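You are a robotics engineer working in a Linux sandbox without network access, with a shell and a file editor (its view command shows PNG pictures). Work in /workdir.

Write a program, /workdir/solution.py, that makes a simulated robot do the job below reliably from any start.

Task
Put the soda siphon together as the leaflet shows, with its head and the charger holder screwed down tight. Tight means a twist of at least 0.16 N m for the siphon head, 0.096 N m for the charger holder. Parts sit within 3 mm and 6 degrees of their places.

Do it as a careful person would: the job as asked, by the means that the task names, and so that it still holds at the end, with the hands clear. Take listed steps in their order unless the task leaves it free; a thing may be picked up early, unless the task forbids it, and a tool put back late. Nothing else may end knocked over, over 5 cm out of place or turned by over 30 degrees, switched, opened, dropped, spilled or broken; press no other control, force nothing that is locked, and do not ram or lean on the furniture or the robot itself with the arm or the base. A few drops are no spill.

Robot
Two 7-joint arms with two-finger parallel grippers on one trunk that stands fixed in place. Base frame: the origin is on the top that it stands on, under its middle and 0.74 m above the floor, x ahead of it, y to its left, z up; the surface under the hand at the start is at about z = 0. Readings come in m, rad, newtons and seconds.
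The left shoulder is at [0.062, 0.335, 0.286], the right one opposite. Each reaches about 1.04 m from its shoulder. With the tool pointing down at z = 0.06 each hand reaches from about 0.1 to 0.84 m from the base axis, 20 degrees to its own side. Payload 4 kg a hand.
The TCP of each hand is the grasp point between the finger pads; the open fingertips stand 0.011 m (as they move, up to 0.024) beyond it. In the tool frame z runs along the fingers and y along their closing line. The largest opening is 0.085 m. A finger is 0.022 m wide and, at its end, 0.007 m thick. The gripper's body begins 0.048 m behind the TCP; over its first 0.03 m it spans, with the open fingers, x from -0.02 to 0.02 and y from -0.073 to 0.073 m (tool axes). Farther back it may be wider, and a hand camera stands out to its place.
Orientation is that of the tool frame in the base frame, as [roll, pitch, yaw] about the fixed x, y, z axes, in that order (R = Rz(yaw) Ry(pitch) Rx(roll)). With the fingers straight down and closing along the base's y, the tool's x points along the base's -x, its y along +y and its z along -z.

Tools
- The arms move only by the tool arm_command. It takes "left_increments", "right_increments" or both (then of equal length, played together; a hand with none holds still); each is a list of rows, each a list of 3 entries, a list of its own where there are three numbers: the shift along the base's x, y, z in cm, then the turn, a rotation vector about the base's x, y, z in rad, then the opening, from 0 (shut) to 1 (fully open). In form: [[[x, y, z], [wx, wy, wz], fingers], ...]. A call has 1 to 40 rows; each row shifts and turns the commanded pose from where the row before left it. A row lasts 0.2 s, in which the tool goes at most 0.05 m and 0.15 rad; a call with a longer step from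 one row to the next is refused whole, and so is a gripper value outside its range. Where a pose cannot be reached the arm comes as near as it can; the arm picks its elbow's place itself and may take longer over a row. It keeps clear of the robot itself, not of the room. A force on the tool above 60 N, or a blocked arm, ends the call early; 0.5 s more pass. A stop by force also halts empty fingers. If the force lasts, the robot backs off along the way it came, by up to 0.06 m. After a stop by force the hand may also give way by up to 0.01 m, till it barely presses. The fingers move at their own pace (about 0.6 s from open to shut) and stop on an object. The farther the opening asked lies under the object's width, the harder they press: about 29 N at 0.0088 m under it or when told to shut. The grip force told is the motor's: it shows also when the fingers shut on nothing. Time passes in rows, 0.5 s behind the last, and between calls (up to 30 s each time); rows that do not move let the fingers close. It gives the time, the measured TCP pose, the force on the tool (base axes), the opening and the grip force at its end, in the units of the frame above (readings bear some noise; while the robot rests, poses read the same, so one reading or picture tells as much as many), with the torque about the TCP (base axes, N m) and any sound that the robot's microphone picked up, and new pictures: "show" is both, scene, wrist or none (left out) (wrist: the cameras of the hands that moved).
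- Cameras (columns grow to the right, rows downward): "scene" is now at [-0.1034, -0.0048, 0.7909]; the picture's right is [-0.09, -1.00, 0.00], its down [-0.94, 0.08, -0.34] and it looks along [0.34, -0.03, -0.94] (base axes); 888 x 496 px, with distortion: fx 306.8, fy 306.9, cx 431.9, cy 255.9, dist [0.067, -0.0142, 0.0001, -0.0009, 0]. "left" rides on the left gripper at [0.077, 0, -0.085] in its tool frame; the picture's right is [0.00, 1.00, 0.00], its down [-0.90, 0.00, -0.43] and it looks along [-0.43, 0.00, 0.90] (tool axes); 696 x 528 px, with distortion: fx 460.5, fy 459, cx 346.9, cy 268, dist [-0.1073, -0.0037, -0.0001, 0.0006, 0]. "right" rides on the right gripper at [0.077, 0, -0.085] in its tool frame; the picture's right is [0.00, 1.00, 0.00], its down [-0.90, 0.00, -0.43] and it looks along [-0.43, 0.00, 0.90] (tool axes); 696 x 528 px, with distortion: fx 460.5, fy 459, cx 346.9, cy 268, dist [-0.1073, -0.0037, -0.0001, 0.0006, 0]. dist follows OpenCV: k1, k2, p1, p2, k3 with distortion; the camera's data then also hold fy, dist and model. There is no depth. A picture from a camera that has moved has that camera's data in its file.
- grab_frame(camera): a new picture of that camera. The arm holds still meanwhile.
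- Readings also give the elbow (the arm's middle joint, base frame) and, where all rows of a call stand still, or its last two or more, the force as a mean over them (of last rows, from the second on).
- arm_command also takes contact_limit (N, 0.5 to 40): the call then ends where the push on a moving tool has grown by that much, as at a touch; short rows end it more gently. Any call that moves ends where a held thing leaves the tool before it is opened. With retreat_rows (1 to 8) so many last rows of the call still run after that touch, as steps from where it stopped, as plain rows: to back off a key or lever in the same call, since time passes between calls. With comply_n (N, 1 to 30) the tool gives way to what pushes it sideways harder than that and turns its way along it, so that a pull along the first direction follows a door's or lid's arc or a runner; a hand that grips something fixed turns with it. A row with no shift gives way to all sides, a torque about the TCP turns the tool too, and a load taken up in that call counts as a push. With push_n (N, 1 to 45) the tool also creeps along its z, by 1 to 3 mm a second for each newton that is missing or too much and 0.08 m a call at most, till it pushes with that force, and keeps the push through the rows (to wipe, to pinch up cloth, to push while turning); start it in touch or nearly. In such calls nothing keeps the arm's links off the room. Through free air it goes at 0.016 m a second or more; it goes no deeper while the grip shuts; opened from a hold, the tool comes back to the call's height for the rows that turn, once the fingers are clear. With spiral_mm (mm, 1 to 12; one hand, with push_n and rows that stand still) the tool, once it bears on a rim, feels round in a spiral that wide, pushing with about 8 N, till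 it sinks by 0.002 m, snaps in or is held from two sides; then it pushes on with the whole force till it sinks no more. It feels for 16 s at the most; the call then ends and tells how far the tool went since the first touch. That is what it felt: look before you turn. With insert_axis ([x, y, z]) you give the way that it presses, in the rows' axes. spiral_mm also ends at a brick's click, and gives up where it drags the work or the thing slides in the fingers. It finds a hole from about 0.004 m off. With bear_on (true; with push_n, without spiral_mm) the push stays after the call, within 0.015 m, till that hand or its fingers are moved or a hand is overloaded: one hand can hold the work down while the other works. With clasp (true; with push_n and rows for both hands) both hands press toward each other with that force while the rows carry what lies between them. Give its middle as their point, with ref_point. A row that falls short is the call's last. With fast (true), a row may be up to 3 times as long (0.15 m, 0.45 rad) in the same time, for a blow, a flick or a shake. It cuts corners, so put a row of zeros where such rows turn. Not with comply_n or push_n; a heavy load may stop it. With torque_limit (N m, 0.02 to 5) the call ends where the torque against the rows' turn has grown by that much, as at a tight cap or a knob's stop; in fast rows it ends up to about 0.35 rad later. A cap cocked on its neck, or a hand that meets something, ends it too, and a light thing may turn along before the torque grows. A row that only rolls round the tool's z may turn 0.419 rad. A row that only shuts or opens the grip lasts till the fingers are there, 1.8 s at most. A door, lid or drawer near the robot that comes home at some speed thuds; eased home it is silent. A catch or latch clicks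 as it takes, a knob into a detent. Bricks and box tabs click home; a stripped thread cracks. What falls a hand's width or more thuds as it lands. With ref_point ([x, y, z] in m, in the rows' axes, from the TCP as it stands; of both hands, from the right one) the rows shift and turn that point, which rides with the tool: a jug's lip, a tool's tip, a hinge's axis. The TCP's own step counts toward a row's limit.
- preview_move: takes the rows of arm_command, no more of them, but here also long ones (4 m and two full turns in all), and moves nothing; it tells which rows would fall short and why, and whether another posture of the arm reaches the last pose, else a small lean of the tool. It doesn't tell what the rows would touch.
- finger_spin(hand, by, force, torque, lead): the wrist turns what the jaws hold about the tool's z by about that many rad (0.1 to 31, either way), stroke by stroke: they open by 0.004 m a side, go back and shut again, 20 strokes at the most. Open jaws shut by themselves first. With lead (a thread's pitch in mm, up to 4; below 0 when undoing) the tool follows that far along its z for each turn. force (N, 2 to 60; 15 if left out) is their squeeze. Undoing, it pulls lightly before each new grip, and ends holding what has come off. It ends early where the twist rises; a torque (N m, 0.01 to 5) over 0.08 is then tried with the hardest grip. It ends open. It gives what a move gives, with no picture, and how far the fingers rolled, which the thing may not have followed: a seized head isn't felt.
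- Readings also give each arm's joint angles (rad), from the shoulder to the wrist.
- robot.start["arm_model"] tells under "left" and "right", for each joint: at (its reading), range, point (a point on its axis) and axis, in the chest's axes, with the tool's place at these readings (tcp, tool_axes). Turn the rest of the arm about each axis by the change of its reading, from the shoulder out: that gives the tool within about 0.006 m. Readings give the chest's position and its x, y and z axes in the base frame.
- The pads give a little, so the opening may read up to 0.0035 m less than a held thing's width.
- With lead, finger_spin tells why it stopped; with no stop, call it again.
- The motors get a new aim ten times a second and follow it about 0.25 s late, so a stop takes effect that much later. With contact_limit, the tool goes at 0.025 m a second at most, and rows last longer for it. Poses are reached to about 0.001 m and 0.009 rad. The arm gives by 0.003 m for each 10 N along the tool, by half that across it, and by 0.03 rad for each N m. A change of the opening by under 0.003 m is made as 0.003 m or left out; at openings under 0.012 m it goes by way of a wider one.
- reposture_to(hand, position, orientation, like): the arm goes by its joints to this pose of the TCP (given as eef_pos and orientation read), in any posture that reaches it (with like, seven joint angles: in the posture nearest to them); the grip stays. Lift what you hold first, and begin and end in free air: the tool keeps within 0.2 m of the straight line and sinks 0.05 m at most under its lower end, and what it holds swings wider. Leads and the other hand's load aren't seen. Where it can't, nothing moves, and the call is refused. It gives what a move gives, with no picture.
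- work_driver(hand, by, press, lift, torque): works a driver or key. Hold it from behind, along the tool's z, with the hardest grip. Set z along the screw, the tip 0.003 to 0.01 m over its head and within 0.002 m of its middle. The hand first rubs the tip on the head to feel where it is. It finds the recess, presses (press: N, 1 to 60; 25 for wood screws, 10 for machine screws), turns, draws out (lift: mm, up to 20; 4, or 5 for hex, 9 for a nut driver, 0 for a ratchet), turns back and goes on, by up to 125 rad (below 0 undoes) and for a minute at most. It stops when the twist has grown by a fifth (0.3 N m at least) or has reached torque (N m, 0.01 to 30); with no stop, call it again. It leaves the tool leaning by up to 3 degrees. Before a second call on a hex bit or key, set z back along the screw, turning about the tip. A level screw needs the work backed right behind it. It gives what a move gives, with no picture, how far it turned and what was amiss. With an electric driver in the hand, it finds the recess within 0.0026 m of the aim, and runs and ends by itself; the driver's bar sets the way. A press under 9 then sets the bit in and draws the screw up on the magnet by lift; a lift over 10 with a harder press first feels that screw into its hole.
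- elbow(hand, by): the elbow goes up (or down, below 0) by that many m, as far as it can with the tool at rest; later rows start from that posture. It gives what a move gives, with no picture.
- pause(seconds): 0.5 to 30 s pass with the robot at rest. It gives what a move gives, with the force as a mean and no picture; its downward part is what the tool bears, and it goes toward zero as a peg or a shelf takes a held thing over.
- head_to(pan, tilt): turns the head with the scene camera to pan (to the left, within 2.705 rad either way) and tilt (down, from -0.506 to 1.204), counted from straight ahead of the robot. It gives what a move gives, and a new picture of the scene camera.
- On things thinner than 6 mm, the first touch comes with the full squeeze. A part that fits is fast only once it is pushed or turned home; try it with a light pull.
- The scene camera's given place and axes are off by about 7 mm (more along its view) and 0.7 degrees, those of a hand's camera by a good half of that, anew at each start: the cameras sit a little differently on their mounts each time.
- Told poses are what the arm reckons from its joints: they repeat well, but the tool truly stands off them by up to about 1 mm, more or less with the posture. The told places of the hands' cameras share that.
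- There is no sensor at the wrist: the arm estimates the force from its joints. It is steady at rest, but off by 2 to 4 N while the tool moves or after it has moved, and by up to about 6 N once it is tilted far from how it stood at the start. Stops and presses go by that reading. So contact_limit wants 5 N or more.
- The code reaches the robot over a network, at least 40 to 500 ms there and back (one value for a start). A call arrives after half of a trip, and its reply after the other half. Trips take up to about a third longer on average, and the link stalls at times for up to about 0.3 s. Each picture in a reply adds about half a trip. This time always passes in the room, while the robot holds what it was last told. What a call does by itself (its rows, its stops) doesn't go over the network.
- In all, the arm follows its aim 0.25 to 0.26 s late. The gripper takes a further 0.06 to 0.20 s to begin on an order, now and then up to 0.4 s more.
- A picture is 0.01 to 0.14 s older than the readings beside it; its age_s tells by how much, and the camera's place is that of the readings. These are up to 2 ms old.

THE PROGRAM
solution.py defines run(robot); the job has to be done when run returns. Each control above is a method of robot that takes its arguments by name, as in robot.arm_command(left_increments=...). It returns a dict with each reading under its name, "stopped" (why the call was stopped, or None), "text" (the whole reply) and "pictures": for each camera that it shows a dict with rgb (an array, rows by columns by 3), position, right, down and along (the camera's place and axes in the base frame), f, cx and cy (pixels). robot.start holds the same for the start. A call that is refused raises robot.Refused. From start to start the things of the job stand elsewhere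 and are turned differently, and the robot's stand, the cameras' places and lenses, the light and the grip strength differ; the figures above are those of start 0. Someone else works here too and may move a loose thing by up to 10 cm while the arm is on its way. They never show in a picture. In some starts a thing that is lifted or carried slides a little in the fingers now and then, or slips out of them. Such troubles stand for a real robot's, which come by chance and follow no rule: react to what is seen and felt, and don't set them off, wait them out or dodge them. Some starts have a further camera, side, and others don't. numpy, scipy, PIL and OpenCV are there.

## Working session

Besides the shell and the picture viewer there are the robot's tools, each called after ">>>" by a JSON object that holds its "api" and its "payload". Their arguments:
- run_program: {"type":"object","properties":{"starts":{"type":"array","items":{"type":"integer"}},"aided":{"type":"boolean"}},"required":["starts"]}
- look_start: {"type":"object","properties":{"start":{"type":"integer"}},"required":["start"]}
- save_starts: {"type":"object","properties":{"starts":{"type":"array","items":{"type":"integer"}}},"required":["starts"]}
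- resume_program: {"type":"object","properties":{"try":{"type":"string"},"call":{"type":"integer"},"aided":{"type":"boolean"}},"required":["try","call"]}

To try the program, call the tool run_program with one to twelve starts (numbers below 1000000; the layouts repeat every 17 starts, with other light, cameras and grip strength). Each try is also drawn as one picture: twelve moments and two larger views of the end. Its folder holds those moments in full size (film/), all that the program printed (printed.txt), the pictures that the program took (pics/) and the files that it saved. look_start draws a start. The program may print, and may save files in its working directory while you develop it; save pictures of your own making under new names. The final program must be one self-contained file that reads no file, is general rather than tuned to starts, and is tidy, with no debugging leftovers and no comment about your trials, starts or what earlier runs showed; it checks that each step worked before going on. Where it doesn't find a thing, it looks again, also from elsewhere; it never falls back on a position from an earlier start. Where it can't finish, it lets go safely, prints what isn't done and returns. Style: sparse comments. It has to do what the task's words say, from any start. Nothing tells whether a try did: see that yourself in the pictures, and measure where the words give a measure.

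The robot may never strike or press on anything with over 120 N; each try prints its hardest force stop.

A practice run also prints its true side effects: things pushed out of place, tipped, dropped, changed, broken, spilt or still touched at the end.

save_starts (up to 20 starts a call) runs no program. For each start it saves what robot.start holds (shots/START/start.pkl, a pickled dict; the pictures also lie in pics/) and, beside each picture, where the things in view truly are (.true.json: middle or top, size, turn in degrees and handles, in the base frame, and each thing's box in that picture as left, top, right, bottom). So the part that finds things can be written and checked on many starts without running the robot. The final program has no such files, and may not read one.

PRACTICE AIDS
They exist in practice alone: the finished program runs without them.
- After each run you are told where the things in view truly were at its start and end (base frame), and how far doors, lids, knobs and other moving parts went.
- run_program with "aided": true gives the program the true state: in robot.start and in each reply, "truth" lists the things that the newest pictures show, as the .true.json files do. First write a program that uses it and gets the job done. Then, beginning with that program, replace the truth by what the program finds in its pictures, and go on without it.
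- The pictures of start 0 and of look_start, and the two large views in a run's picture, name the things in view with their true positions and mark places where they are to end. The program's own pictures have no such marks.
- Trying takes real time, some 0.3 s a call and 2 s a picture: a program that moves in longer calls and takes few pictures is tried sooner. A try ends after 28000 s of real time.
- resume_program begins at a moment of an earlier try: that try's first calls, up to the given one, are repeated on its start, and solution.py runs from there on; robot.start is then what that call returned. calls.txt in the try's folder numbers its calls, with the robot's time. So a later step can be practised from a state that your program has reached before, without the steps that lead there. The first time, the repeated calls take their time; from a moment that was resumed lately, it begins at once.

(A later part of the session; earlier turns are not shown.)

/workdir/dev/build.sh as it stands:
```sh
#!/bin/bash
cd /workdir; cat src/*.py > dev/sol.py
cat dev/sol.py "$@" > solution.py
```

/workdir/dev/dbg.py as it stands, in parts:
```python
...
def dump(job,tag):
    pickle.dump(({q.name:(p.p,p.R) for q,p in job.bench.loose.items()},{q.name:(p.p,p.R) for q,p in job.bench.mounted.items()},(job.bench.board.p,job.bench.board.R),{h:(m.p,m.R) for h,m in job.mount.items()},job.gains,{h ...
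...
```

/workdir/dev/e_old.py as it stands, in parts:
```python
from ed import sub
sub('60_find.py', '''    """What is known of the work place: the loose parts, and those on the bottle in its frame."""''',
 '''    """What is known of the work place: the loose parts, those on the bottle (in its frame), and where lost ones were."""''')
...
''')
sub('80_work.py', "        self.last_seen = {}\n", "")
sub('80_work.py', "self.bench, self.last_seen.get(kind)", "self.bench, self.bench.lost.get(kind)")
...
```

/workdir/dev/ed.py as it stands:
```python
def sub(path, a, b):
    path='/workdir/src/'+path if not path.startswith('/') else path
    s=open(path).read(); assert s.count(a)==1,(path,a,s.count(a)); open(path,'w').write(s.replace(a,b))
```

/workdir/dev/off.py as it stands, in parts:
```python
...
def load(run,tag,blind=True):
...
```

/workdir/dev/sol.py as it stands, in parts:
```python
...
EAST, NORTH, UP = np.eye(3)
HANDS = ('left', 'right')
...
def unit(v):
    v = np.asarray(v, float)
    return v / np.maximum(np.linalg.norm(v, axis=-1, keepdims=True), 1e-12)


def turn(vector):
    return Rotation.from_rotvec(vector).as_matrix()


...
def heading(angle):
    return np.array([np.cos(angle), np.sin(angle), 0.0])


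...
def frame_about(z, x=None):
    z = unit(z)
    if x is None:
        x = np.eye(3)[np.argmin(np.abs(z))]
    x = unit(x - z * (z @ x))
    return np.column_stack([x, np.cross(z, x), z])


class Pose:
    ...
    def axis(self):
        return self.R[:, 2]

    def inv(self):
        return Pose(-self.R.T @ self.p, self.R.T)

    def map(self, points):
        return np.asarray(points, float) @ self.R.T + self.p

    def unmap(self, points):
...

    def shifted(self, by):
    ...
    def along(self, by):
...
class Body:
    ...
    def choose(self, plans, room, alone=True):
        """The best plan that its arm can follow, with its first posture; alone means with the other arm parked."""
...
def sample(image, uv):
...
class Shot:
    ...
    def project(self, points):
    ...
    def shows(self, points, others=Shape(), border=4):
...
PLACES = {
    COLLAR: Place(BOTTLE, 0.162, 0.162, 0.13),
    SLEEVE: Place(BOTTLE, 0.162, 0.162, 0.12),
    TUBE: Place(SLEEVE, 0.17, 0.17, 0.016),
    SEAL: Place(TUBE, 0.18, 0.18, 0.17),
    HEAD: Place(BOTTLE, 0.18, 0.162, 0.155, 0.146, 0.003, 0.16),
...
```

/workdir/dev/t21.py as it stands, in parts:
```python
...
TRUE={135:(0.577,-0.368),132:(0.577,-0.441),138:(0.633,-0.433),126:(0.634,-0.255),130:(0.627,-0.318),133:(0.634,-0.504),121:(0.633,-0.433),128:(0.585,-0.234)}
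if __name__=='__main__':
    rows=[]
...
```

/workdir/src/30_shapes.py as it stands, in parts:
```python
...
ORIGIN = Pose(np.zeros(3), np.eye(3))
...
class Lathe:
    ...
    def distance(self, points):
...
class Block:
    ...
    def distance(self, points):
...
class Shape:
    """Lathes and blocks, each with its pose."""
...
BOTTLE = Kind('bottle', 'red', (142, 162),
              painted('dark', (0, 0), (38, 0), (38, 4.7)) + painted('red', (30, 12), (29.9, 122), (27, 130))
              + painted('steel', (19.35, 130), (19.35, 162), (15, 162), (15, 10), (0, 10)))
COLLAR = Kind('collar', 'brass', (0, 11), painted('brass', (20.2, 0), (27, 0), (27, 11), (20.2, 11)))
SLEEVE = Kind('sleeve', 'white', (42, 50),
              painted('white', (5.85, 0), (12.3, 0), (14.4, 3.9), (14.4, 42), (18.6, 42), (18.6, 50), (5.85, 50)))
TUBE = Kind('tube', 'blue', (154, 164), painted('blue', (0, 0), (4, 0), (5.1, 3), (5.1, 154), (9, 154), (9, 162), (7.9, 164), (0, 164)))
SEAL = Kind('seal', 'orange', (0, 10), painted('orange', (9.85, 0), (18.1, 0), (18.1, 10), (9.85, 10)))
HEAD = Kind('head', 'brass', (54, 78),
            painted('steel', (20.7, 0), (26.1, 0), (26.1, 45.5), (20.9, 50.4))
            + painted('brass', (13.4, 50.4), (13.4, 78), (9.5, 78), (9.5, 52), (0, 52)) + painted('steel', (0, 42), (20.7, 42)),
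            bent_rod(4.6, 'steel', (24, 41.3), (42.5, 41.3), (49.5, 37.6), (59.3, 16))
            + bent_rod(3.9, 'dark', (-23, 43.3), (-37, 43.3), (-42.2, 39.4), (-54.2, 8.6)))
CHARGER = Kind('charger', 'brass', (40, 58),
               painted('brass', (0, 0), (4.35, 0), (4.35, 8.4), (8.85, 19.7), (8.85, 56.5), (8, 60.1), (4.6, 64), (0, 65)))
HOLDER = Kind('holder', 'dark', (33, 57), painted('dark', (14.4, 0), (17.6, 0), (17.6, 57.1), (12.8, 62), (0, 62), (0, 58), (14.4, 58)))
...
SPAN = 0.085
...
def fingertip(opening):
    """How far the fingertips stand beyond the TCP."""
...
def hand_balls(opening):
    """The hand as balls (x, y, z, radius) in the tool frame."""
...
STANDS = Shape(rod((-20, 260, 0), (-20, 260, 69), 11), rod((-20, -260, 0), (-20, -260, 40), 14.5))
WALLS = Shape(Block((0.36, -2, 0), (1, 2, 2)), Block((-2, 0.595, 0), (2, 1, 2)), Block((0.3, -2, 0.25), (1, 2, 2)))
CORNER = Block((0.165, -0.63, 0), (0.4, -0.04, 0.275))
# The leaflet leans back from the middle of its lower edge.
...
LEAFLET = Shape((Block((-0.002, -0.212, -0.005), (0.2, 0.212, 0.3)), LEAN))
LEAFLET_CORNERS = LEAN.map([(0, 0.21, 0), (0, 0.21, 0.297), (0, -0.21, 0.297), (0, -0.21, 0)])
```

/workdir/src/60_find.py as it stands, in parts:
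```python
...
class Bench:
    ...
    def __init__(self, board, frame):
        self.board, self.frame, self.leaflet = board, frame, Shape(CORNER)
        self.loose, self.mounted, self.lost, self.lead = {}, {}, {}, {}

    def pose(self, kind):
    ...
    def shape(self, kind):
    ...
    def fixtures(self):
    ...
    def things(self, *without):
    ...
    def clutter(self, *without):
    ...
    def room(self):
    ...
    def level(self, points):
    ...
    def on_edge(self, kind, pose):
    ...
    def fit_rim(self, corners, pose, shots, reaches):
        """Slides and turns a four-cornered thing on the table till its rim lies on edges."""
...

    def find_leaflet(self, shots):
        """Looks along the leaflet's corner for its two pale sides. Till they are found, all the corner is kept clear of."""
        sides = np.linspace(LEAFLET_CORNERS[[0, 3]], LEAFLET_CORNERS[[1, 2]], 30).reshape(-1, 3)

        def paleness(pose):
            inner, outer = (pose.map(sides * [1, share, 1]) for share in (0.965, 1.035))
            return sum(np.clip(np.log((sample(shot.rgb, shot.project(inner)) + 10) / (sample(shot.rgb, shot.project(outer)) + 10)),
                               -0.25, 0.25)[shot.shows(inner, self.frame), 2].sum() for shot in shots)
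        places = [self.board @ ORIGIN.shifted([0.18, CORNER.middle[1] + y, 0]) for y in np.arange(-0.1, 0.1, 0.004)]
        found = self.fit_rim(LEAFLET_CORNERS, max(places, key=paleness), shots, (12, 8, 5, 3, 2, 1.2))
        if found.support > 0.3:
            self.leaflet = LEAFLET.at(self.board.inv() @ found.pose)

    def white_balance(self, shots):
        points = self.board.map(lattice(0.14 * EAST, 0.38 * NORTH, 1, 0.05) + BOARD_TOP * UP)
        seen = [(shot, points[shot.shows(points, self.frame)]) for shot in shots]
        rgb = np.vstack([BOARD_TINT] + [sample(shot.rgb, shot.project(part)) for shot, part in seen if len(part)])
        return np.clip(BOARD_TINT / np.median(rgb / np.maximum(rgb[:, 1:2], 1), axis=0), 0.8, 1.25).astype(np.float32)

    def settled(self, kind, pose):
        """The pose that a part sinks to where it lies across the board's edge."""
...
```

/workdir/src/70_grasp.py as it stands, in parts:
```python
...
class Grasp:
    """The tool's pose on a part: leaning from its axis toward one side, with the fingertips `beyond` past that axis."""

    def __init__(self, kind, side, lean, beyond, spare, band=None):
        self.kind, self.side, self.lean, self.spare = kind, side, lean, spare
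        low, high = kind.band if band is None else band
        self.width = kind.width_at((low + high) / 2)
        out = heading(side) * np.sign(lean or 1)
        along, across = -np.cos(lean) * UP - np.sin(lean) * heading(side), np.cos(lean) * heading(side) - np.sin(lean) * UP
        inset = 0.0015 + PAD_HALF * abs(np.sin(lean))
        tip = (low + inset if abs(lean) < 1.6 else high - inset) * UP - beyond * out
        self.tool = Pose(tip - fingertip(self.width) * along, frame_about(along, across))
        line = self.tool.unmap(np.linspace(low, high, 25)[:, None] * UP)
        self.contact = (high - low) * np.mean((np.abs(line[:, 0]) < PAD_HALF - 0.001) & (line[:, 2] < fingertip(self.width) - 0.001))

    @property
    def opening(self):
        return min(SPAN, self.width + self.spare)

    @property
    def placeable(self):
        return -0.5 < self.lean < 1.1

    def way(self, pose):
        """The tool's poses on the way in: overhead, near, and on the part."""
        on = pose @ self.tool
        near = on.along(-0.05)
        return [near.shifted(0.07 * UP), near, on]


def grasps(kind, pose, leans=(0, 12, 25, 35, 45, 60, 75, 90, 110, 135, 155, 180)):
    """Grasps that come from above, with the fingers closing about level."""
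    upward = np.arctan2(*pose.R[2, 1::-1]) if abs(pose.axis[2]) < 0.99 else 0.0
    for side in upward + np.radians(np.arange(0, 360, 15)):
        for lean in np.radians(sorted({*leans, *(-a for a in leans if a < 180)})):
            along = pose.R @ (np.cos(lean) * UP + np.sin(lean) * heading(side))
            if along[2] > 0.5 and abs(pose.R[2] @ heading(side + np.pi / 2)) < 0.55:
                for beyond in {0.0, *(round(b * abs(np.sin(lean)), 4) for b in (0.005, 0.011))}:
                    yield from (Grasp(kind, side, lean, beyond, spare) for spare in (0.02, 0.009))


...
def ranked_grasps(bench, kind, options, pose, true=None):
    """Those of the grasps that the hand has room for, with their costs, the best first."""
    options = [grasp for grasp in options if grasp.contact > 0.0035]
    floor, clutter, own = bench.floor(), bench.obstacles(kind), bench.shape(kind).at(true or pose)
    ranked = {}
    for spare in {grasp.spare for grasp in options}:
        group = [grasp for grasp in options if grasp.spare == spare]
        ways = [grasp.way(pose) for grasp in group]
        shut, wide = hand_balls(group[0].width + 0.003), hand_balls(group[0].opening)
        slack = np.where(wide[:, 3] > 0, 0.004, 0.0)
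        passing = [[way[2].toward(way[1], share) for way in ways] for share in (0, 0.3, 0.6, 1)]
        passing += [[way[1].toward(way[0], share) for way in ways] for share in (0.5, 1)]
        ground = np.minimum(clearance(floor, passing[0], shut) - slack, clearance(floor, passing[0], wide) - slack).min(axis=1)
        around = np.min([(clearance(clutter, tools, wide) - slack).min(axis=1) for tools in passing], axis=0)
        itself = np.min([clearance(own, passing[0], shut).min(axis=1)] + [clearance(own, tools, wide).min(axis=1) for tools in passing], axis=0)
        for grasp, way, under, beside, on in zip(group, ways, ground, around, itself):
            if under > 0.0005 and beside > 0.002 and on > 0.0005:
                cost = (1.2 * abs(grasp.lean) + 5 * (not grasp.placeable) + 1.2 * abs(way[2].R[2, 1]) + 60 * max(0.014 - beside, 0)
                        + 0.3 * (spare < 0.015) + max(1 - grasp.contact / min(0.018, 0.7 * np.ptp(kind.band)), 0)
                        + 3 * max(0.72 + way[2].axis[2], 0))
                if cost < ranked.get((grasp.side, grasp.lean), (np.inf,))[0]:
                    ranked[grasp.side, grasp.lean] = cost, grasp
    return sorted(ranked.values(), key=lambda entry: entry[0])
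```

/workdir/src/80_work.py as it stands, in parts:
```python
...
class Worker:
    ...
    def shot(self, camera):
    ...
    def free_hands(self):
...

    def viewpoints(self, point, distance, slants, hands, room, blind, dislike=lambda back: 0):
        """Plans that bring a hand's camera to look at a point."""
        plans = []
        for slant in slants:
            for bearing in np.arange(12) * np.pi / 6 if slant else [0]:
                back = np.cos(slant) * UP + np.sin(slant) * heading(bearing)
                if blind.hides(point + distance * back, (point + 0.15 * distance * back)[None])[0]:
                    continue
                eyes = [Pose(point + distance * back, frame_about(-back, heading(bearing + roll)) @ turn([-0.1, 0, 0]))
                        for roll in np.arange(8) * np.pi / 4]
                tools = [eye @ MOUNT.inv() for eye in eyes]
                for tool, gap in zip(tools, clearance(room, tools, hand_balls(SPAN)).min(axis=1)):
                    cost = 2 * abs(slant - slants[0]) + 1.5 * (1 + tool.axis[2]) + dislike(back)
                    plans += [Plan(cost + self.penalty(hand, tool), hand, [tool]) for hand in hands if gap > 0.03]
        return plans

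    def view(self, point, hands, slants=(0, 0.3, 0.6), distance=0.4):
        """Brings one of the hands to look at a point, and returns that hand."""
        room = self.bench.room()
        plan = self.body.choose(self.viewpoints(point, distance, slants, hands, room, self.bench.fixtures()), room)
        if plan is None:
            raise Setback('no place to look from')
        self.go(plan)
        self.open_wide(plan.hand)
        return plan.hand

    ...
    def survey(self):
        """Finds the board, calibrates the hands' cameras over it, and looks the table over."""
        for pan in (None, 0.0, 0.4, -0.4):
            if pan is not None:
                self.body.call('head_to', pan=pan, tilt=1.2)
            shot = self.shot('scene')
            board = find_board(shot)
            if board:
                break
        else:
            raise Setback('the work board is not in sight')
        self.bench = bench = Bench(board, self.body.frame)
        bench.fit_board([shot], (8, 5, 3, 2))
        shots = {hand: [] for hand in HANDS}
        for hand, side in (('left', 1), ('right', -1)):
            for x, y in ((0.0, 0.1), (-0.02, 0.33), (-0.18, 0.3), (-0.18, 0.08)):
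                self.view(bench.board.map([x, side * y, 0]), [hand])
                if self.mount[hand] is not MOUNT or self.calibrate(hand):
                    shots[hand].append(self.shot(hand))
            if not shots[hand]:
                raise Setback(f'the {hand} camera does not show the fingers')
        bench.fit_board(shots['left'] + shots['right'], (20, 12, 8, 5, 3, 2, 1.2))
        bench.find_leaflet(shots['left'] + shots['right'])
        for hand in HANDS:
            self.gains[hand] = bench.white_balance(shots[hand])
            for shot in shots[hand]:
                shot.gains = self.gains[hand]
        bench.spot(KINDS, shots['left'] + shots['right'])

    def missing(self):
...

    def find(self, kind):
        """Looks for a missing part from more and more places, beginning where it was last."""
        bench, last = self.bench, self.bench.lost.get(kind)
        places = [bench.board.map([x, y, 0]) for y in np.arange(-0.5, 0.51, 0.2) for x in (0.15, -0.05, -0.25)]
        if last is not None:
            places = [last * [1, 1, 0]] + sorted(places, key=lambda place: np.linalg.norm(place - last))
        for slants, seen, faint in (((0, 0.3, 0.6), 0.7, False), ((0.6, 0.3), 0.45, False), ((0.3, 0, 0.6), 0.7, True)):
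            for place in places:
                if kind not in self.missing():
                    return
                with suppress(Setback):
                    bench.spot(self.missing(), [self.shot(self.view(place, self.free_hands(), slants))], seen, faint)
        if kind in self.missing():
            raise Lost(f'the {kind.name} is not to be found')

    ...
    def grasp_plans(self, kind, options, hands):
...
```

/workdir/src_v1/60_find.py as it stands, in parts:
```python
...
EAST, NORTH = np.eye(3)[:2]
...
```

```bash
cd /workdir && cat > /tmp/e.py <<'EOF'
from ed import sub
s=open('/workdir/src/60_find.py').read()
a=s.index('    def find_leaflet'); b=s.index('    def white_balance')
sub('60_find.py', s[a:b], '''    def find_leaflet(self, shot):
        """Finds the leaflet by its pale left margin. Till then, the whole corner where it stands is kept clear of."""
        margin, others = np.linspace(*LEAFLET_CORNERS[:2], 40), self.frame + self.things()

        def paleness(pose):
            inner, outer = (sample(shot.rgb, shot.project(pose.map(margin + y * NORTH)))[:, 2] + 10 for y in (-0.005, 0.007))
            seen = shot.shows(pose.map(margin), others)
            return np.clip(np.log(inner / outer) / 0.08, -1, 1)[seen].sum() / max(seen.sum(), 25)
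        rough = max((self.board @ ORIGIN.shifted([0.18, y, 0]) for y in np.arange(-0.45, -0.22, 0.003)), key=paleness)
        found = self.fit_rim(LEAFLET_CORNERS, rough, [shot], (12, 8, 5, 3, 2, 1.2))
        if found.support > 0.5 and paleness(found.pose) > 0.7:
            self.leaflet = LEAFLET.at(self.board.inv() @ found.pose)

''')
sub('60_find.py', "board, frame, Shape(CORNER)", "board, frame, CORNER")
sub('30_shapes.py', "CORNER = Block((0.165, -0.63, 0), (0.4, -0.04, 0.275))", "CORNER = Shape(Block((0.165, -0.63, 0), (0.4, -0.04, 0.275)))")
sub('80_work.py', "        bench.find_leaflet(shots['left'] + shots['right'])\n", "")
sub('80_work.py', "blind, dislike=lambda back: 0):", "blind, dislike):")
sub('80_work.py', "slants=(0, 0.3, 0.6), distance=0.4):", "slants=(0, 0.3, 0.6), distance=0.4, dislike=lambda back: 0):")
sub('80_work.py', "hands, room, self.bench.fixtures()), room)", "hands, room, self.bench.fixtures(), dislike), room)")
sub('80_work.py', '''    def find(self, kind):
''', '''    def look_at_leaflet(self):
        with suppress(Setback):
            hand = self.view(self.bench.board.map([0.17, -0.125, 0.12]), self.free_hands(), (0.7, 0.5), dislike=lambda back: 8 * back[0])
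            self.bench.find_leaflet(self.shot(hand))

    def find(self, kind):
''')
sub('80_work.py', '''            for place in places:
                if kind not in self.missing():
                    return
''', '''            for i, place in enumerate(places):
                if kind not in self.missing():
                    return
                if i == 1 and bench.leaflet is CORNER:
                    self.look_at_leaflet()
''')

# makeshift grasps
sub('70_grasp.py', '''    """The tool's pose on a part: leaning from its axis toward one side, with the fingertips `beyond` past that axis."""
''', '''    """The tool's pose on a part: leaning from its axis toward one side, with the fingertips `beyond` past that axis."""
''')
sub('70_grasp.py', '''        low, high = kind.band if band is None else band
''', '''        low, high = self.band = kind.band if band is None else band
''')
sub('70_grasp.py', '''def grasps(kind, pose, leans=(0, 12, 25, 35, 45, 60, 75, 90, 110, 135, 155, 180)):
''', '''class Pinch(Grasp):
    """A grasp from end to end."""

    def __init__(self, kind, side, beyond, spare, flip):
        super().__init__(kind, side, flip * np.pi / 2, beyond, spare, (0, kind.height))
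        self.width = kind.height
        tool = Pose(kind.body.middle, frame_about(-heading(side), flip * heading(side + np.pi / 2)))
        self.tool = tool.along(beyond - fingertip(self.width))


def grasps(kind, pose, leans=(0, 12, 25, 35, 45, 60, 75, 90, 110, 135, 155, 180), band=None):
''')
sub('70_grasp.py', '''yield from (Grasp(kind, side, lean, beyond, spare) for spare in (0.02, 0.009))
''', '''yield from (Grasp(kind, side, lean, beyond, spare, band) for spare in (0.02, 0.009))


def makeshift_grasps(kind, pose):
    """Grasps anywhere on a part, good only for moving it to a better place."""
    for low in np.arange(0.006, kind.band[0] - 0.016, 0.02):
        yield from grasps(kind, pose, (45, 60, 75, 90, 105, 120, 135), (low, low + 0.018))
    if kind.height < SPAN - 0.005 and abs(pose.axis[2]) < 0.4:
        upward = np.arctan2(*pose.R[2, 1::-1])
        yield from (Pinch(kind, upward + tilt, beyond, spare, flip) for tilt in np.radians(np.arange(-45, 46, 15))
                    for beyond in (-0.002, 0.002, 0.006, 0.011) for spare in (0.02, 0.009) for flip in (-1, 1))
''')
sub('70_grasp.py', '''        return -0.5 < self.lean < 1.1
''', '''        return -0.5 < self.lean < 1.1
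''')
sub('70_grasp.py', '''    for spare in {grasp.spare for grasp in options}:
        group = [grasp for grasp in options if grasp.spare == spare]
''', '''    for width, spare in {(grasp.width, grasp.spare) for grasp in options}:
        group = [grasp for grasp in options if (grasp.width, grasp.spare) == (width, spare)]
''')
sub('70_grasp.py', "hand_balls(group[0].width + 0.003)", "hand_balls(width + 0.003)")
sub('70_grasp.py', '''                if cost < ranked.get((grasp.side, grasp.lean), (np.inf,))[0]:
                    ranked[grasp.side, grasp.lean] = cost, grasp
''', '''                if cost < ranked.get(key := (grasp.side, grasp.lean, grasp.band[0]), (np.inf,))[0]:
                    ranked[key] = cost, grasp
''')
EOF
PYTHONPATH=dev python3 /tmp/e.py && dev/build.sh dev/dbg.py dev/x2.py && python3 -c "import solution" && cat > dev/t23.py <<'EOF'
from off import *
from multiprocessing import Pool
import itertools
RUNS=[r.split('/')[-1] for r in sorted(glob.glob('/workdir/runs/02[78]*')) if os.path.exists(r+'/state_holder.pkl')]
ORDER=list(PLACES)
def scene(seed):
    rng=np.random.default_rng(seed); run=RUNS[rng.integers(len(RUNS))]
    k=[SLEEVE,TUBE,TUBE,HEAD,CHARGER,HOLDER,HOLDER,COLLAR,SEAL][seed%9]
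    i=ORDER.index(k); job=load(run,ORDER[max(i-1,0)].name); B=job.bench
    if i==0: B.mounted.clear()
    B.leaflet=LEAFLET.at(ORIGIN.shifted([0.179,rng.choice([-0.39,-0.37,-0.355,-0.28]),0]))
    src=B.loose.pop(k).p if k in B.loose else B.board.map([-0.1,0.2,0]); b=B.loose[BOTTLE].p; room=B.clutter()
    while True:
        at=(src+rng.uniform(0.2,1.1)*(b-src)+rng.normal(size=3)*0.04)*[1,1,0]
        R=turn(rng.uniform(0,6.28)*UP)@(np.eye(3) if k.ring else k.lying[rng.integers(len(k.lying))])
        def put(at):
            p=Pose([0,0,0],R); p=p.shifted(at-p.map(k.body.middle)*[1,1,0]); return p.shifted((-(p.map(k.hull)[:,2]-B.level(p.map(k.hull)))).max()*UP)
        if room.distance(put(at).map(k.hull)).min()>0.0005: break
    d=heading(rng.uniform(0,6.28)) if k.ring else unit(np.cross(R[:,2],UP))*rng.choice([-1,1])
    far=rng.exponential(0.25 if k in(HOLDER,CHARGER) else 0.06); hit=False
    for step in np.arange(0,far,0.002):
        if room.distance(put(at+0.002*d).map(k.hull)).min()<0.0005: hit=True; break
        if at[0]<-0.05 or at[1]<B.board.p[1]-0.55: break
        at=at+0.002*d
    p=put(at); B.loose[k]=B.settled(k,p) if B.on_edge(k,p) else p
    return job,k,hit,run
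def one(seed):
    job,k,hit,run=scene(seed); B=job.bench; p=B.loose[k]; t=time.time()
    for stage,opts in enumerate((grasps(k,p),makeshift_grasps(k,p))):
        plans=job.grasp_plans(k,list(opts),HANDS); plan=job.body.choose(plans,B.room())
        if plan: break
    else: stage=2
    m=p.map(k.body.middle); pts=p.map(k.hull)
    near={'bottle':B.shape(BOTTLE).at(B.loose[BOTTLE]),'leaf':B.leaflet.at(B.board),'wall':WALLS.at(B.board),'frame':B.frame,'stand':STANDS.at(B.board),'part':B.things(k,BOTTLE)}
    return seed,k.name,stage,hit,len(plans),type(plan.grasp).__name__ if plan else '',B.board.unmap(m).round(3),[(n,round(s.distance(pts).min()*1000)) for n,s in near.items() if s.distance(pts).min()<0.04],round(time.time()-t,1)
if __name__=='__main__':
    with Pool(2) as P: R=P.map(one,range(int(sys.argv[1])),chunksize=4)
    for r in R:
        if r[2]==2: print(*r)
    print(Counter((r[1],r[2]) for r in R)); print(Counter(r[2] for r in R),Counter(r[5] for r in R if r[2]==1),max(r[-1] for r in R))
    pickle.dump(R,open('mc.pkl','wb'))
EOF
cd dev && time python3 t23.py 360
```

```text
9 sleeve 2 True 0  [-0.186  0.086  0.016] [('part', 2)] 1.0
22 charger 2 True 0  [ 0.168 -0.222  0.011] [('leaf', 1)] 0.7
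49 charger 2 True 0  [ 0.167 -0.14   0.011] [('leaf', 1)] 0.8
139 charger 2 True 0  [0.337 0.069 0.009] [('wall', 2)] 0.7
151 collar 2 True 0  [-0.036  0.224  0.015] [('bottle', 17), ('stand', 1), ('part', 7)] 1.1
238 charger 2 True 0  [ 0.079 -0.108  0.018] [('bottle', 2)] 1.1
247 charger 2 True 0  [ 0.152 -0.247  0.017] [('leaf', 0)] 0.7
256 charger 2 True 0  [ 0.193 -0.128  0.009] [('leaf', 1)] 0.8
265 charger 2 True 0  [-0.071 -0.141  0.018] [('part', 1)] 0.8
272 tube 2 True 0  [-0.133  0.     0.016] [('bottle', 2), ('part', 22)] 3.1
328 charger 2 True 0  [ 0.154 -0.36   0.017] [('leaf', 0)] 0.7
341 seal 2 True 0  [-0.128 -0.02   0.014] [('bottle', 16), ('part', 1)] 1.1
Counter({('holder', 0): 66, ('tube', 0): 64, ('collar', 0): 39, ('seal', 0): 39, ('sleeve', 0): 38, ('head', 0): 37, ('charger', 0): 26, ('tube', 1): 15, ('holder', 1): 14, ('charger', 2): 8, ('charger', 1): 6, ('head', 1): 3, ('sleeve', 2): 1, ('collar', 2): 1, ('sleeve', 1): 1, ('tube', 2): 1, ('seal', 2): 1})
Counter({0: 309, 1: 39, 2: 12}) Counter({'Grasp': 23, 'Pinch': 16}) 3.1
real	2m18.303s
user	4m27.295s
sys	0m3.390s
```

```bash
cd /workdir; ls; ls src dev; wc -l src/*; cat dev/build.sh
```

```text
data
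dev
pics
runs
shots
solution.py
src
src_v1
src_v2
src_v3
src_v4
src_v5
src_v6
start0
dev:
ba.py
boards.pkl
build.sh
col.pkl
dbg.py
dims.json
dims_a.json
e.py
e_old.py
ed.py
findov.py
geo.py
lib0.py
mc.pkl
mock.py
mounts.pkl
mounts_a.pkl
mounts_ba.pkl
off.py
ov.py
ovs.py
pairs.py
poses.pkl
poses_a.pkl
sb.sh
sheet.py
sol.py
t1.py
t10.py
t11.py
t12.py
t13.py
t14.py
t15.py
t16.py
t17.py
t18.py
t19.py
t2.py
t20.py
t21.py
t22.py
t23.py
t3.py
t4.py
t5.py
t6.py
t7.py
t8.py
t9.py
t_b.py
t_board.py
t_cal.py
t_col.py
t_det.py
t_grasp.py
t_init.py
t_ov.py
t_p2.py
t_plan.py
unused.py
vis.py
x1.py
x2.py
x3.py
x4.py
x5.py
x6.py
xl.py
xlib.py

src:
10_base.py
20_arm.py
30_shapes.py
40_motion.py
50_fit.py
60_find.py
70_grasp.py
80_work.py
90_job.py
    93 src/10_base.py
    83 src/20_arm.py
   264 src/30_shapes.py
   222 src/40_motion.py
   235 src/50_fit.py
   330 src/60_find.py
   101 src/70_grasp.py
   375 src/80_work.py
   377 src/90_job.py
  2080 total
#!/bin/bash
cd /workdir; cat src/*.py > dev/sol.py
cat dev/sol.py "$@" > solution.py
```

```bash
cd /workdir; cat src/70_*
```

```text
# ---------------------------------------------------------------- grasps

PAD_HALF = 0.011


class Grasp:
    """The tool's pose on a part: leaning from its axis toward one side, with the fingertips `beyond` past that axis."""

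    def __init__(self, kind, side, lean, beyond, spare, band=None):
        self.kind, self.side, self.lean, self.spare = kind, side, lean, spare
        low, high = self.band = kind.band if band is None else band
        self.width = kind.width_at((low + high) / 2)
        out = heading(side) * np.sign(lean or 1)
        along, across = -np.cos(lean) * UP - np.sin(lean) * heading(side), np.cos(lean) * heading(side) - np.sin(lean) * UP
        inset = 0.0015 + PAD_HALF * abs(np.sin(lean))
        tip = (low + inset if abs(lean) < 1.6 else high - inset) * UP - beyond * out
        self.tool = Pose(tip - fingertip(self.width) * along, frame_about(along, across))
        line = self.tool.unmap(np.linspace(low, high, 25)[:, None] * UP)
        self.contact = (high - low) * np.mean((np.abs(line[:, 0]) < PAD_HALF - 0.001) & (line[:, 2] < fingertip(self.width) - 0.001))

    @property
    def opening(self):
        return min(SPAN, self.width + self.spare)

    @property
    def placeable(self):
        return -0.5 < self.lean < 1.1

    def way(self, pose):
        """The tool's poses on the way in: overhead, near, and on the part."""
        on = pose @ self.tool
        near = on.along(-0.05)
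        return [near.shifted(0.07 * UP), near, on]


class Pinch(Grasp):
    """A grasp from end to end."""

    def __init__(self, kind, side, beyond, spare, flip):
        super().__init__(kind, side, flip * np.pi / 2, beyond, spare, (0, kind.height))
        self.width = kind.height
        tool = Pose(kind.body.middle, frame_about(-heading(side), flip * heading(side + np.pi / 2)))
        self.tool = tool.along(beyond - fingertip(self.width))


def grasps(kind, pose, leans=(0, 12, 25, 35, 45, 60, 75, 90, 110, 135, 155, 180), band=None):
    """Grasps that come from above, with the fingers closing about level."""
    upward = np.arctan2(*pose.R[2, 1::-1]) if abs(pose.axis[2]) < 0.99 else 0.0
    for side in upward + np.radians(np.arange(0, 360, 15)):
        for lean in np.radians(sorted({*leans, *(-a for a in leans if a < 180)})):
            along = pose.R @ (np.cos(lean) * UP + np.sin(lean) * heading(side))
            if along[2] > 0.5 and abs(pose.R[2] @ heading(side + np.pi / 2)) < 0.55:
                for beyond in {0.0, *(round(b * abs(np.sin(lean)), 4) for b in (0.005, 0.011))}:
                    yield from (Grasp(kind, side, lean, beyond, spare, band) for spare in (0.02, 0.009))


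def makeshift_grasps(kind, pose):
    """Grasps anywhere on a part, good only for moving it to a better place."""
    for low in np.arange(0.006, kind.band[0] - 0.016, 0.02):
        yield from grasps(kind, pose, (45, 60, 75, 90, 105, 120, 135), (low, low + 0.018))
    if kind.height < SPAN - 0.005 and abs(pose.axis[2]) < 0.4:
        upward = np.arctan2(*pose.R[2, 1::-1])
        yield from (Pinch(kind, upward + tilt, beyond, spare, flip) for tilt in np.radians(np.arange(-45, 46, 15))
                    for beyond in (-0.002, 0.002, 0.006, 0.011) for spare in (0.02, 0.009) for flip in (-1, 1))


def body_grasps(leans, heights):
    return [Grasp(BOTTLE, side, lean, 0.008, 0.025, (z - 0.0125, z + 0.0125))
            for side in np.radians(np.arange(0, 360, 15)) for lean in np.radians(leans) for z in heights]


def clearance(shape, tools, balls):
    points = np.array([tool.map(balls[:, :3]) for tool in tools])
    return shape.distance(points, 0.08) - balls[:, 3]


def ranked_grasps(bench, kind, options, pose, true=None):
    """Those of the grasps that the hand has room for, with their costs, the best first."""
    options = [grasp for grasp in options if grasp.contact > 0.0035]
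    floor, clutter, own = bench.floor(), bench.obstacles(kind), bench.shape(kind).at(true or pose)
    ranked = {}
    for width, spare in {(grasp.width, grasp.spare) for grasp in options}:
        group = [grasp for grasp in options if (grasp.width, grasp.spare) == (width, spare)]
        ways = [grasp.way(pose) for grasp in group]
        shut, wide = hand_balls(width + 0.003), hand_balls(group[0].opening)
        slack = np.where(wide[:, 3] > 0, 0.004, 0.0)
        passing = [[way[2].toward(way[1], share) for way in ways] for share in (0, 0.3, 0.6, 1)]
        passing += [[way[1].toward(way[0], share) for way in ways] for share in (0.5, 1)]
        ground = np.minimum(clearance(floor, passing[0], shut) - slack, clearance(floor, passing[0], wide) - slack).min(axis=1)
        around = np.min([(clearance(clutter, tools, wide) - slack).min(axis=1) for tools in passing], axis=0)
        itself = np.min([clearance(own, passing[0], shut).min(axis=1)] + [clearance(own, tools, wide).min(axis=1) for tools in passing], axis=0)
        for grasp, way, under, beside, on in zip(group, ways, ground, around, itself):
            if under > 0.0005 and beside > 0.002 and on > 0.0005:
                cost = (1.2 * abs(grasp.lean) + 5 * (not grasp.placeable) + 1.2 * abs(way[2].R[2, 1]) + 60 * max(0.014 - beside, 0)
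                        + 0.3 * (spare < 0.015) + max(1 - grasp.contact / min(0.018, 0.7 * np.ptp(kind.band)), 0)
                        + 3 * max(0.72 + way[2].axis[2], 0))
                if cost < ranked.get(key := (grasp.side, grasp.lean, grasp.band[0]), (np.inf,))[0]:
                    ranked[key] = cost, grasp
    return sorted(ranked.values(), key=lambda entry: entry[0])
```

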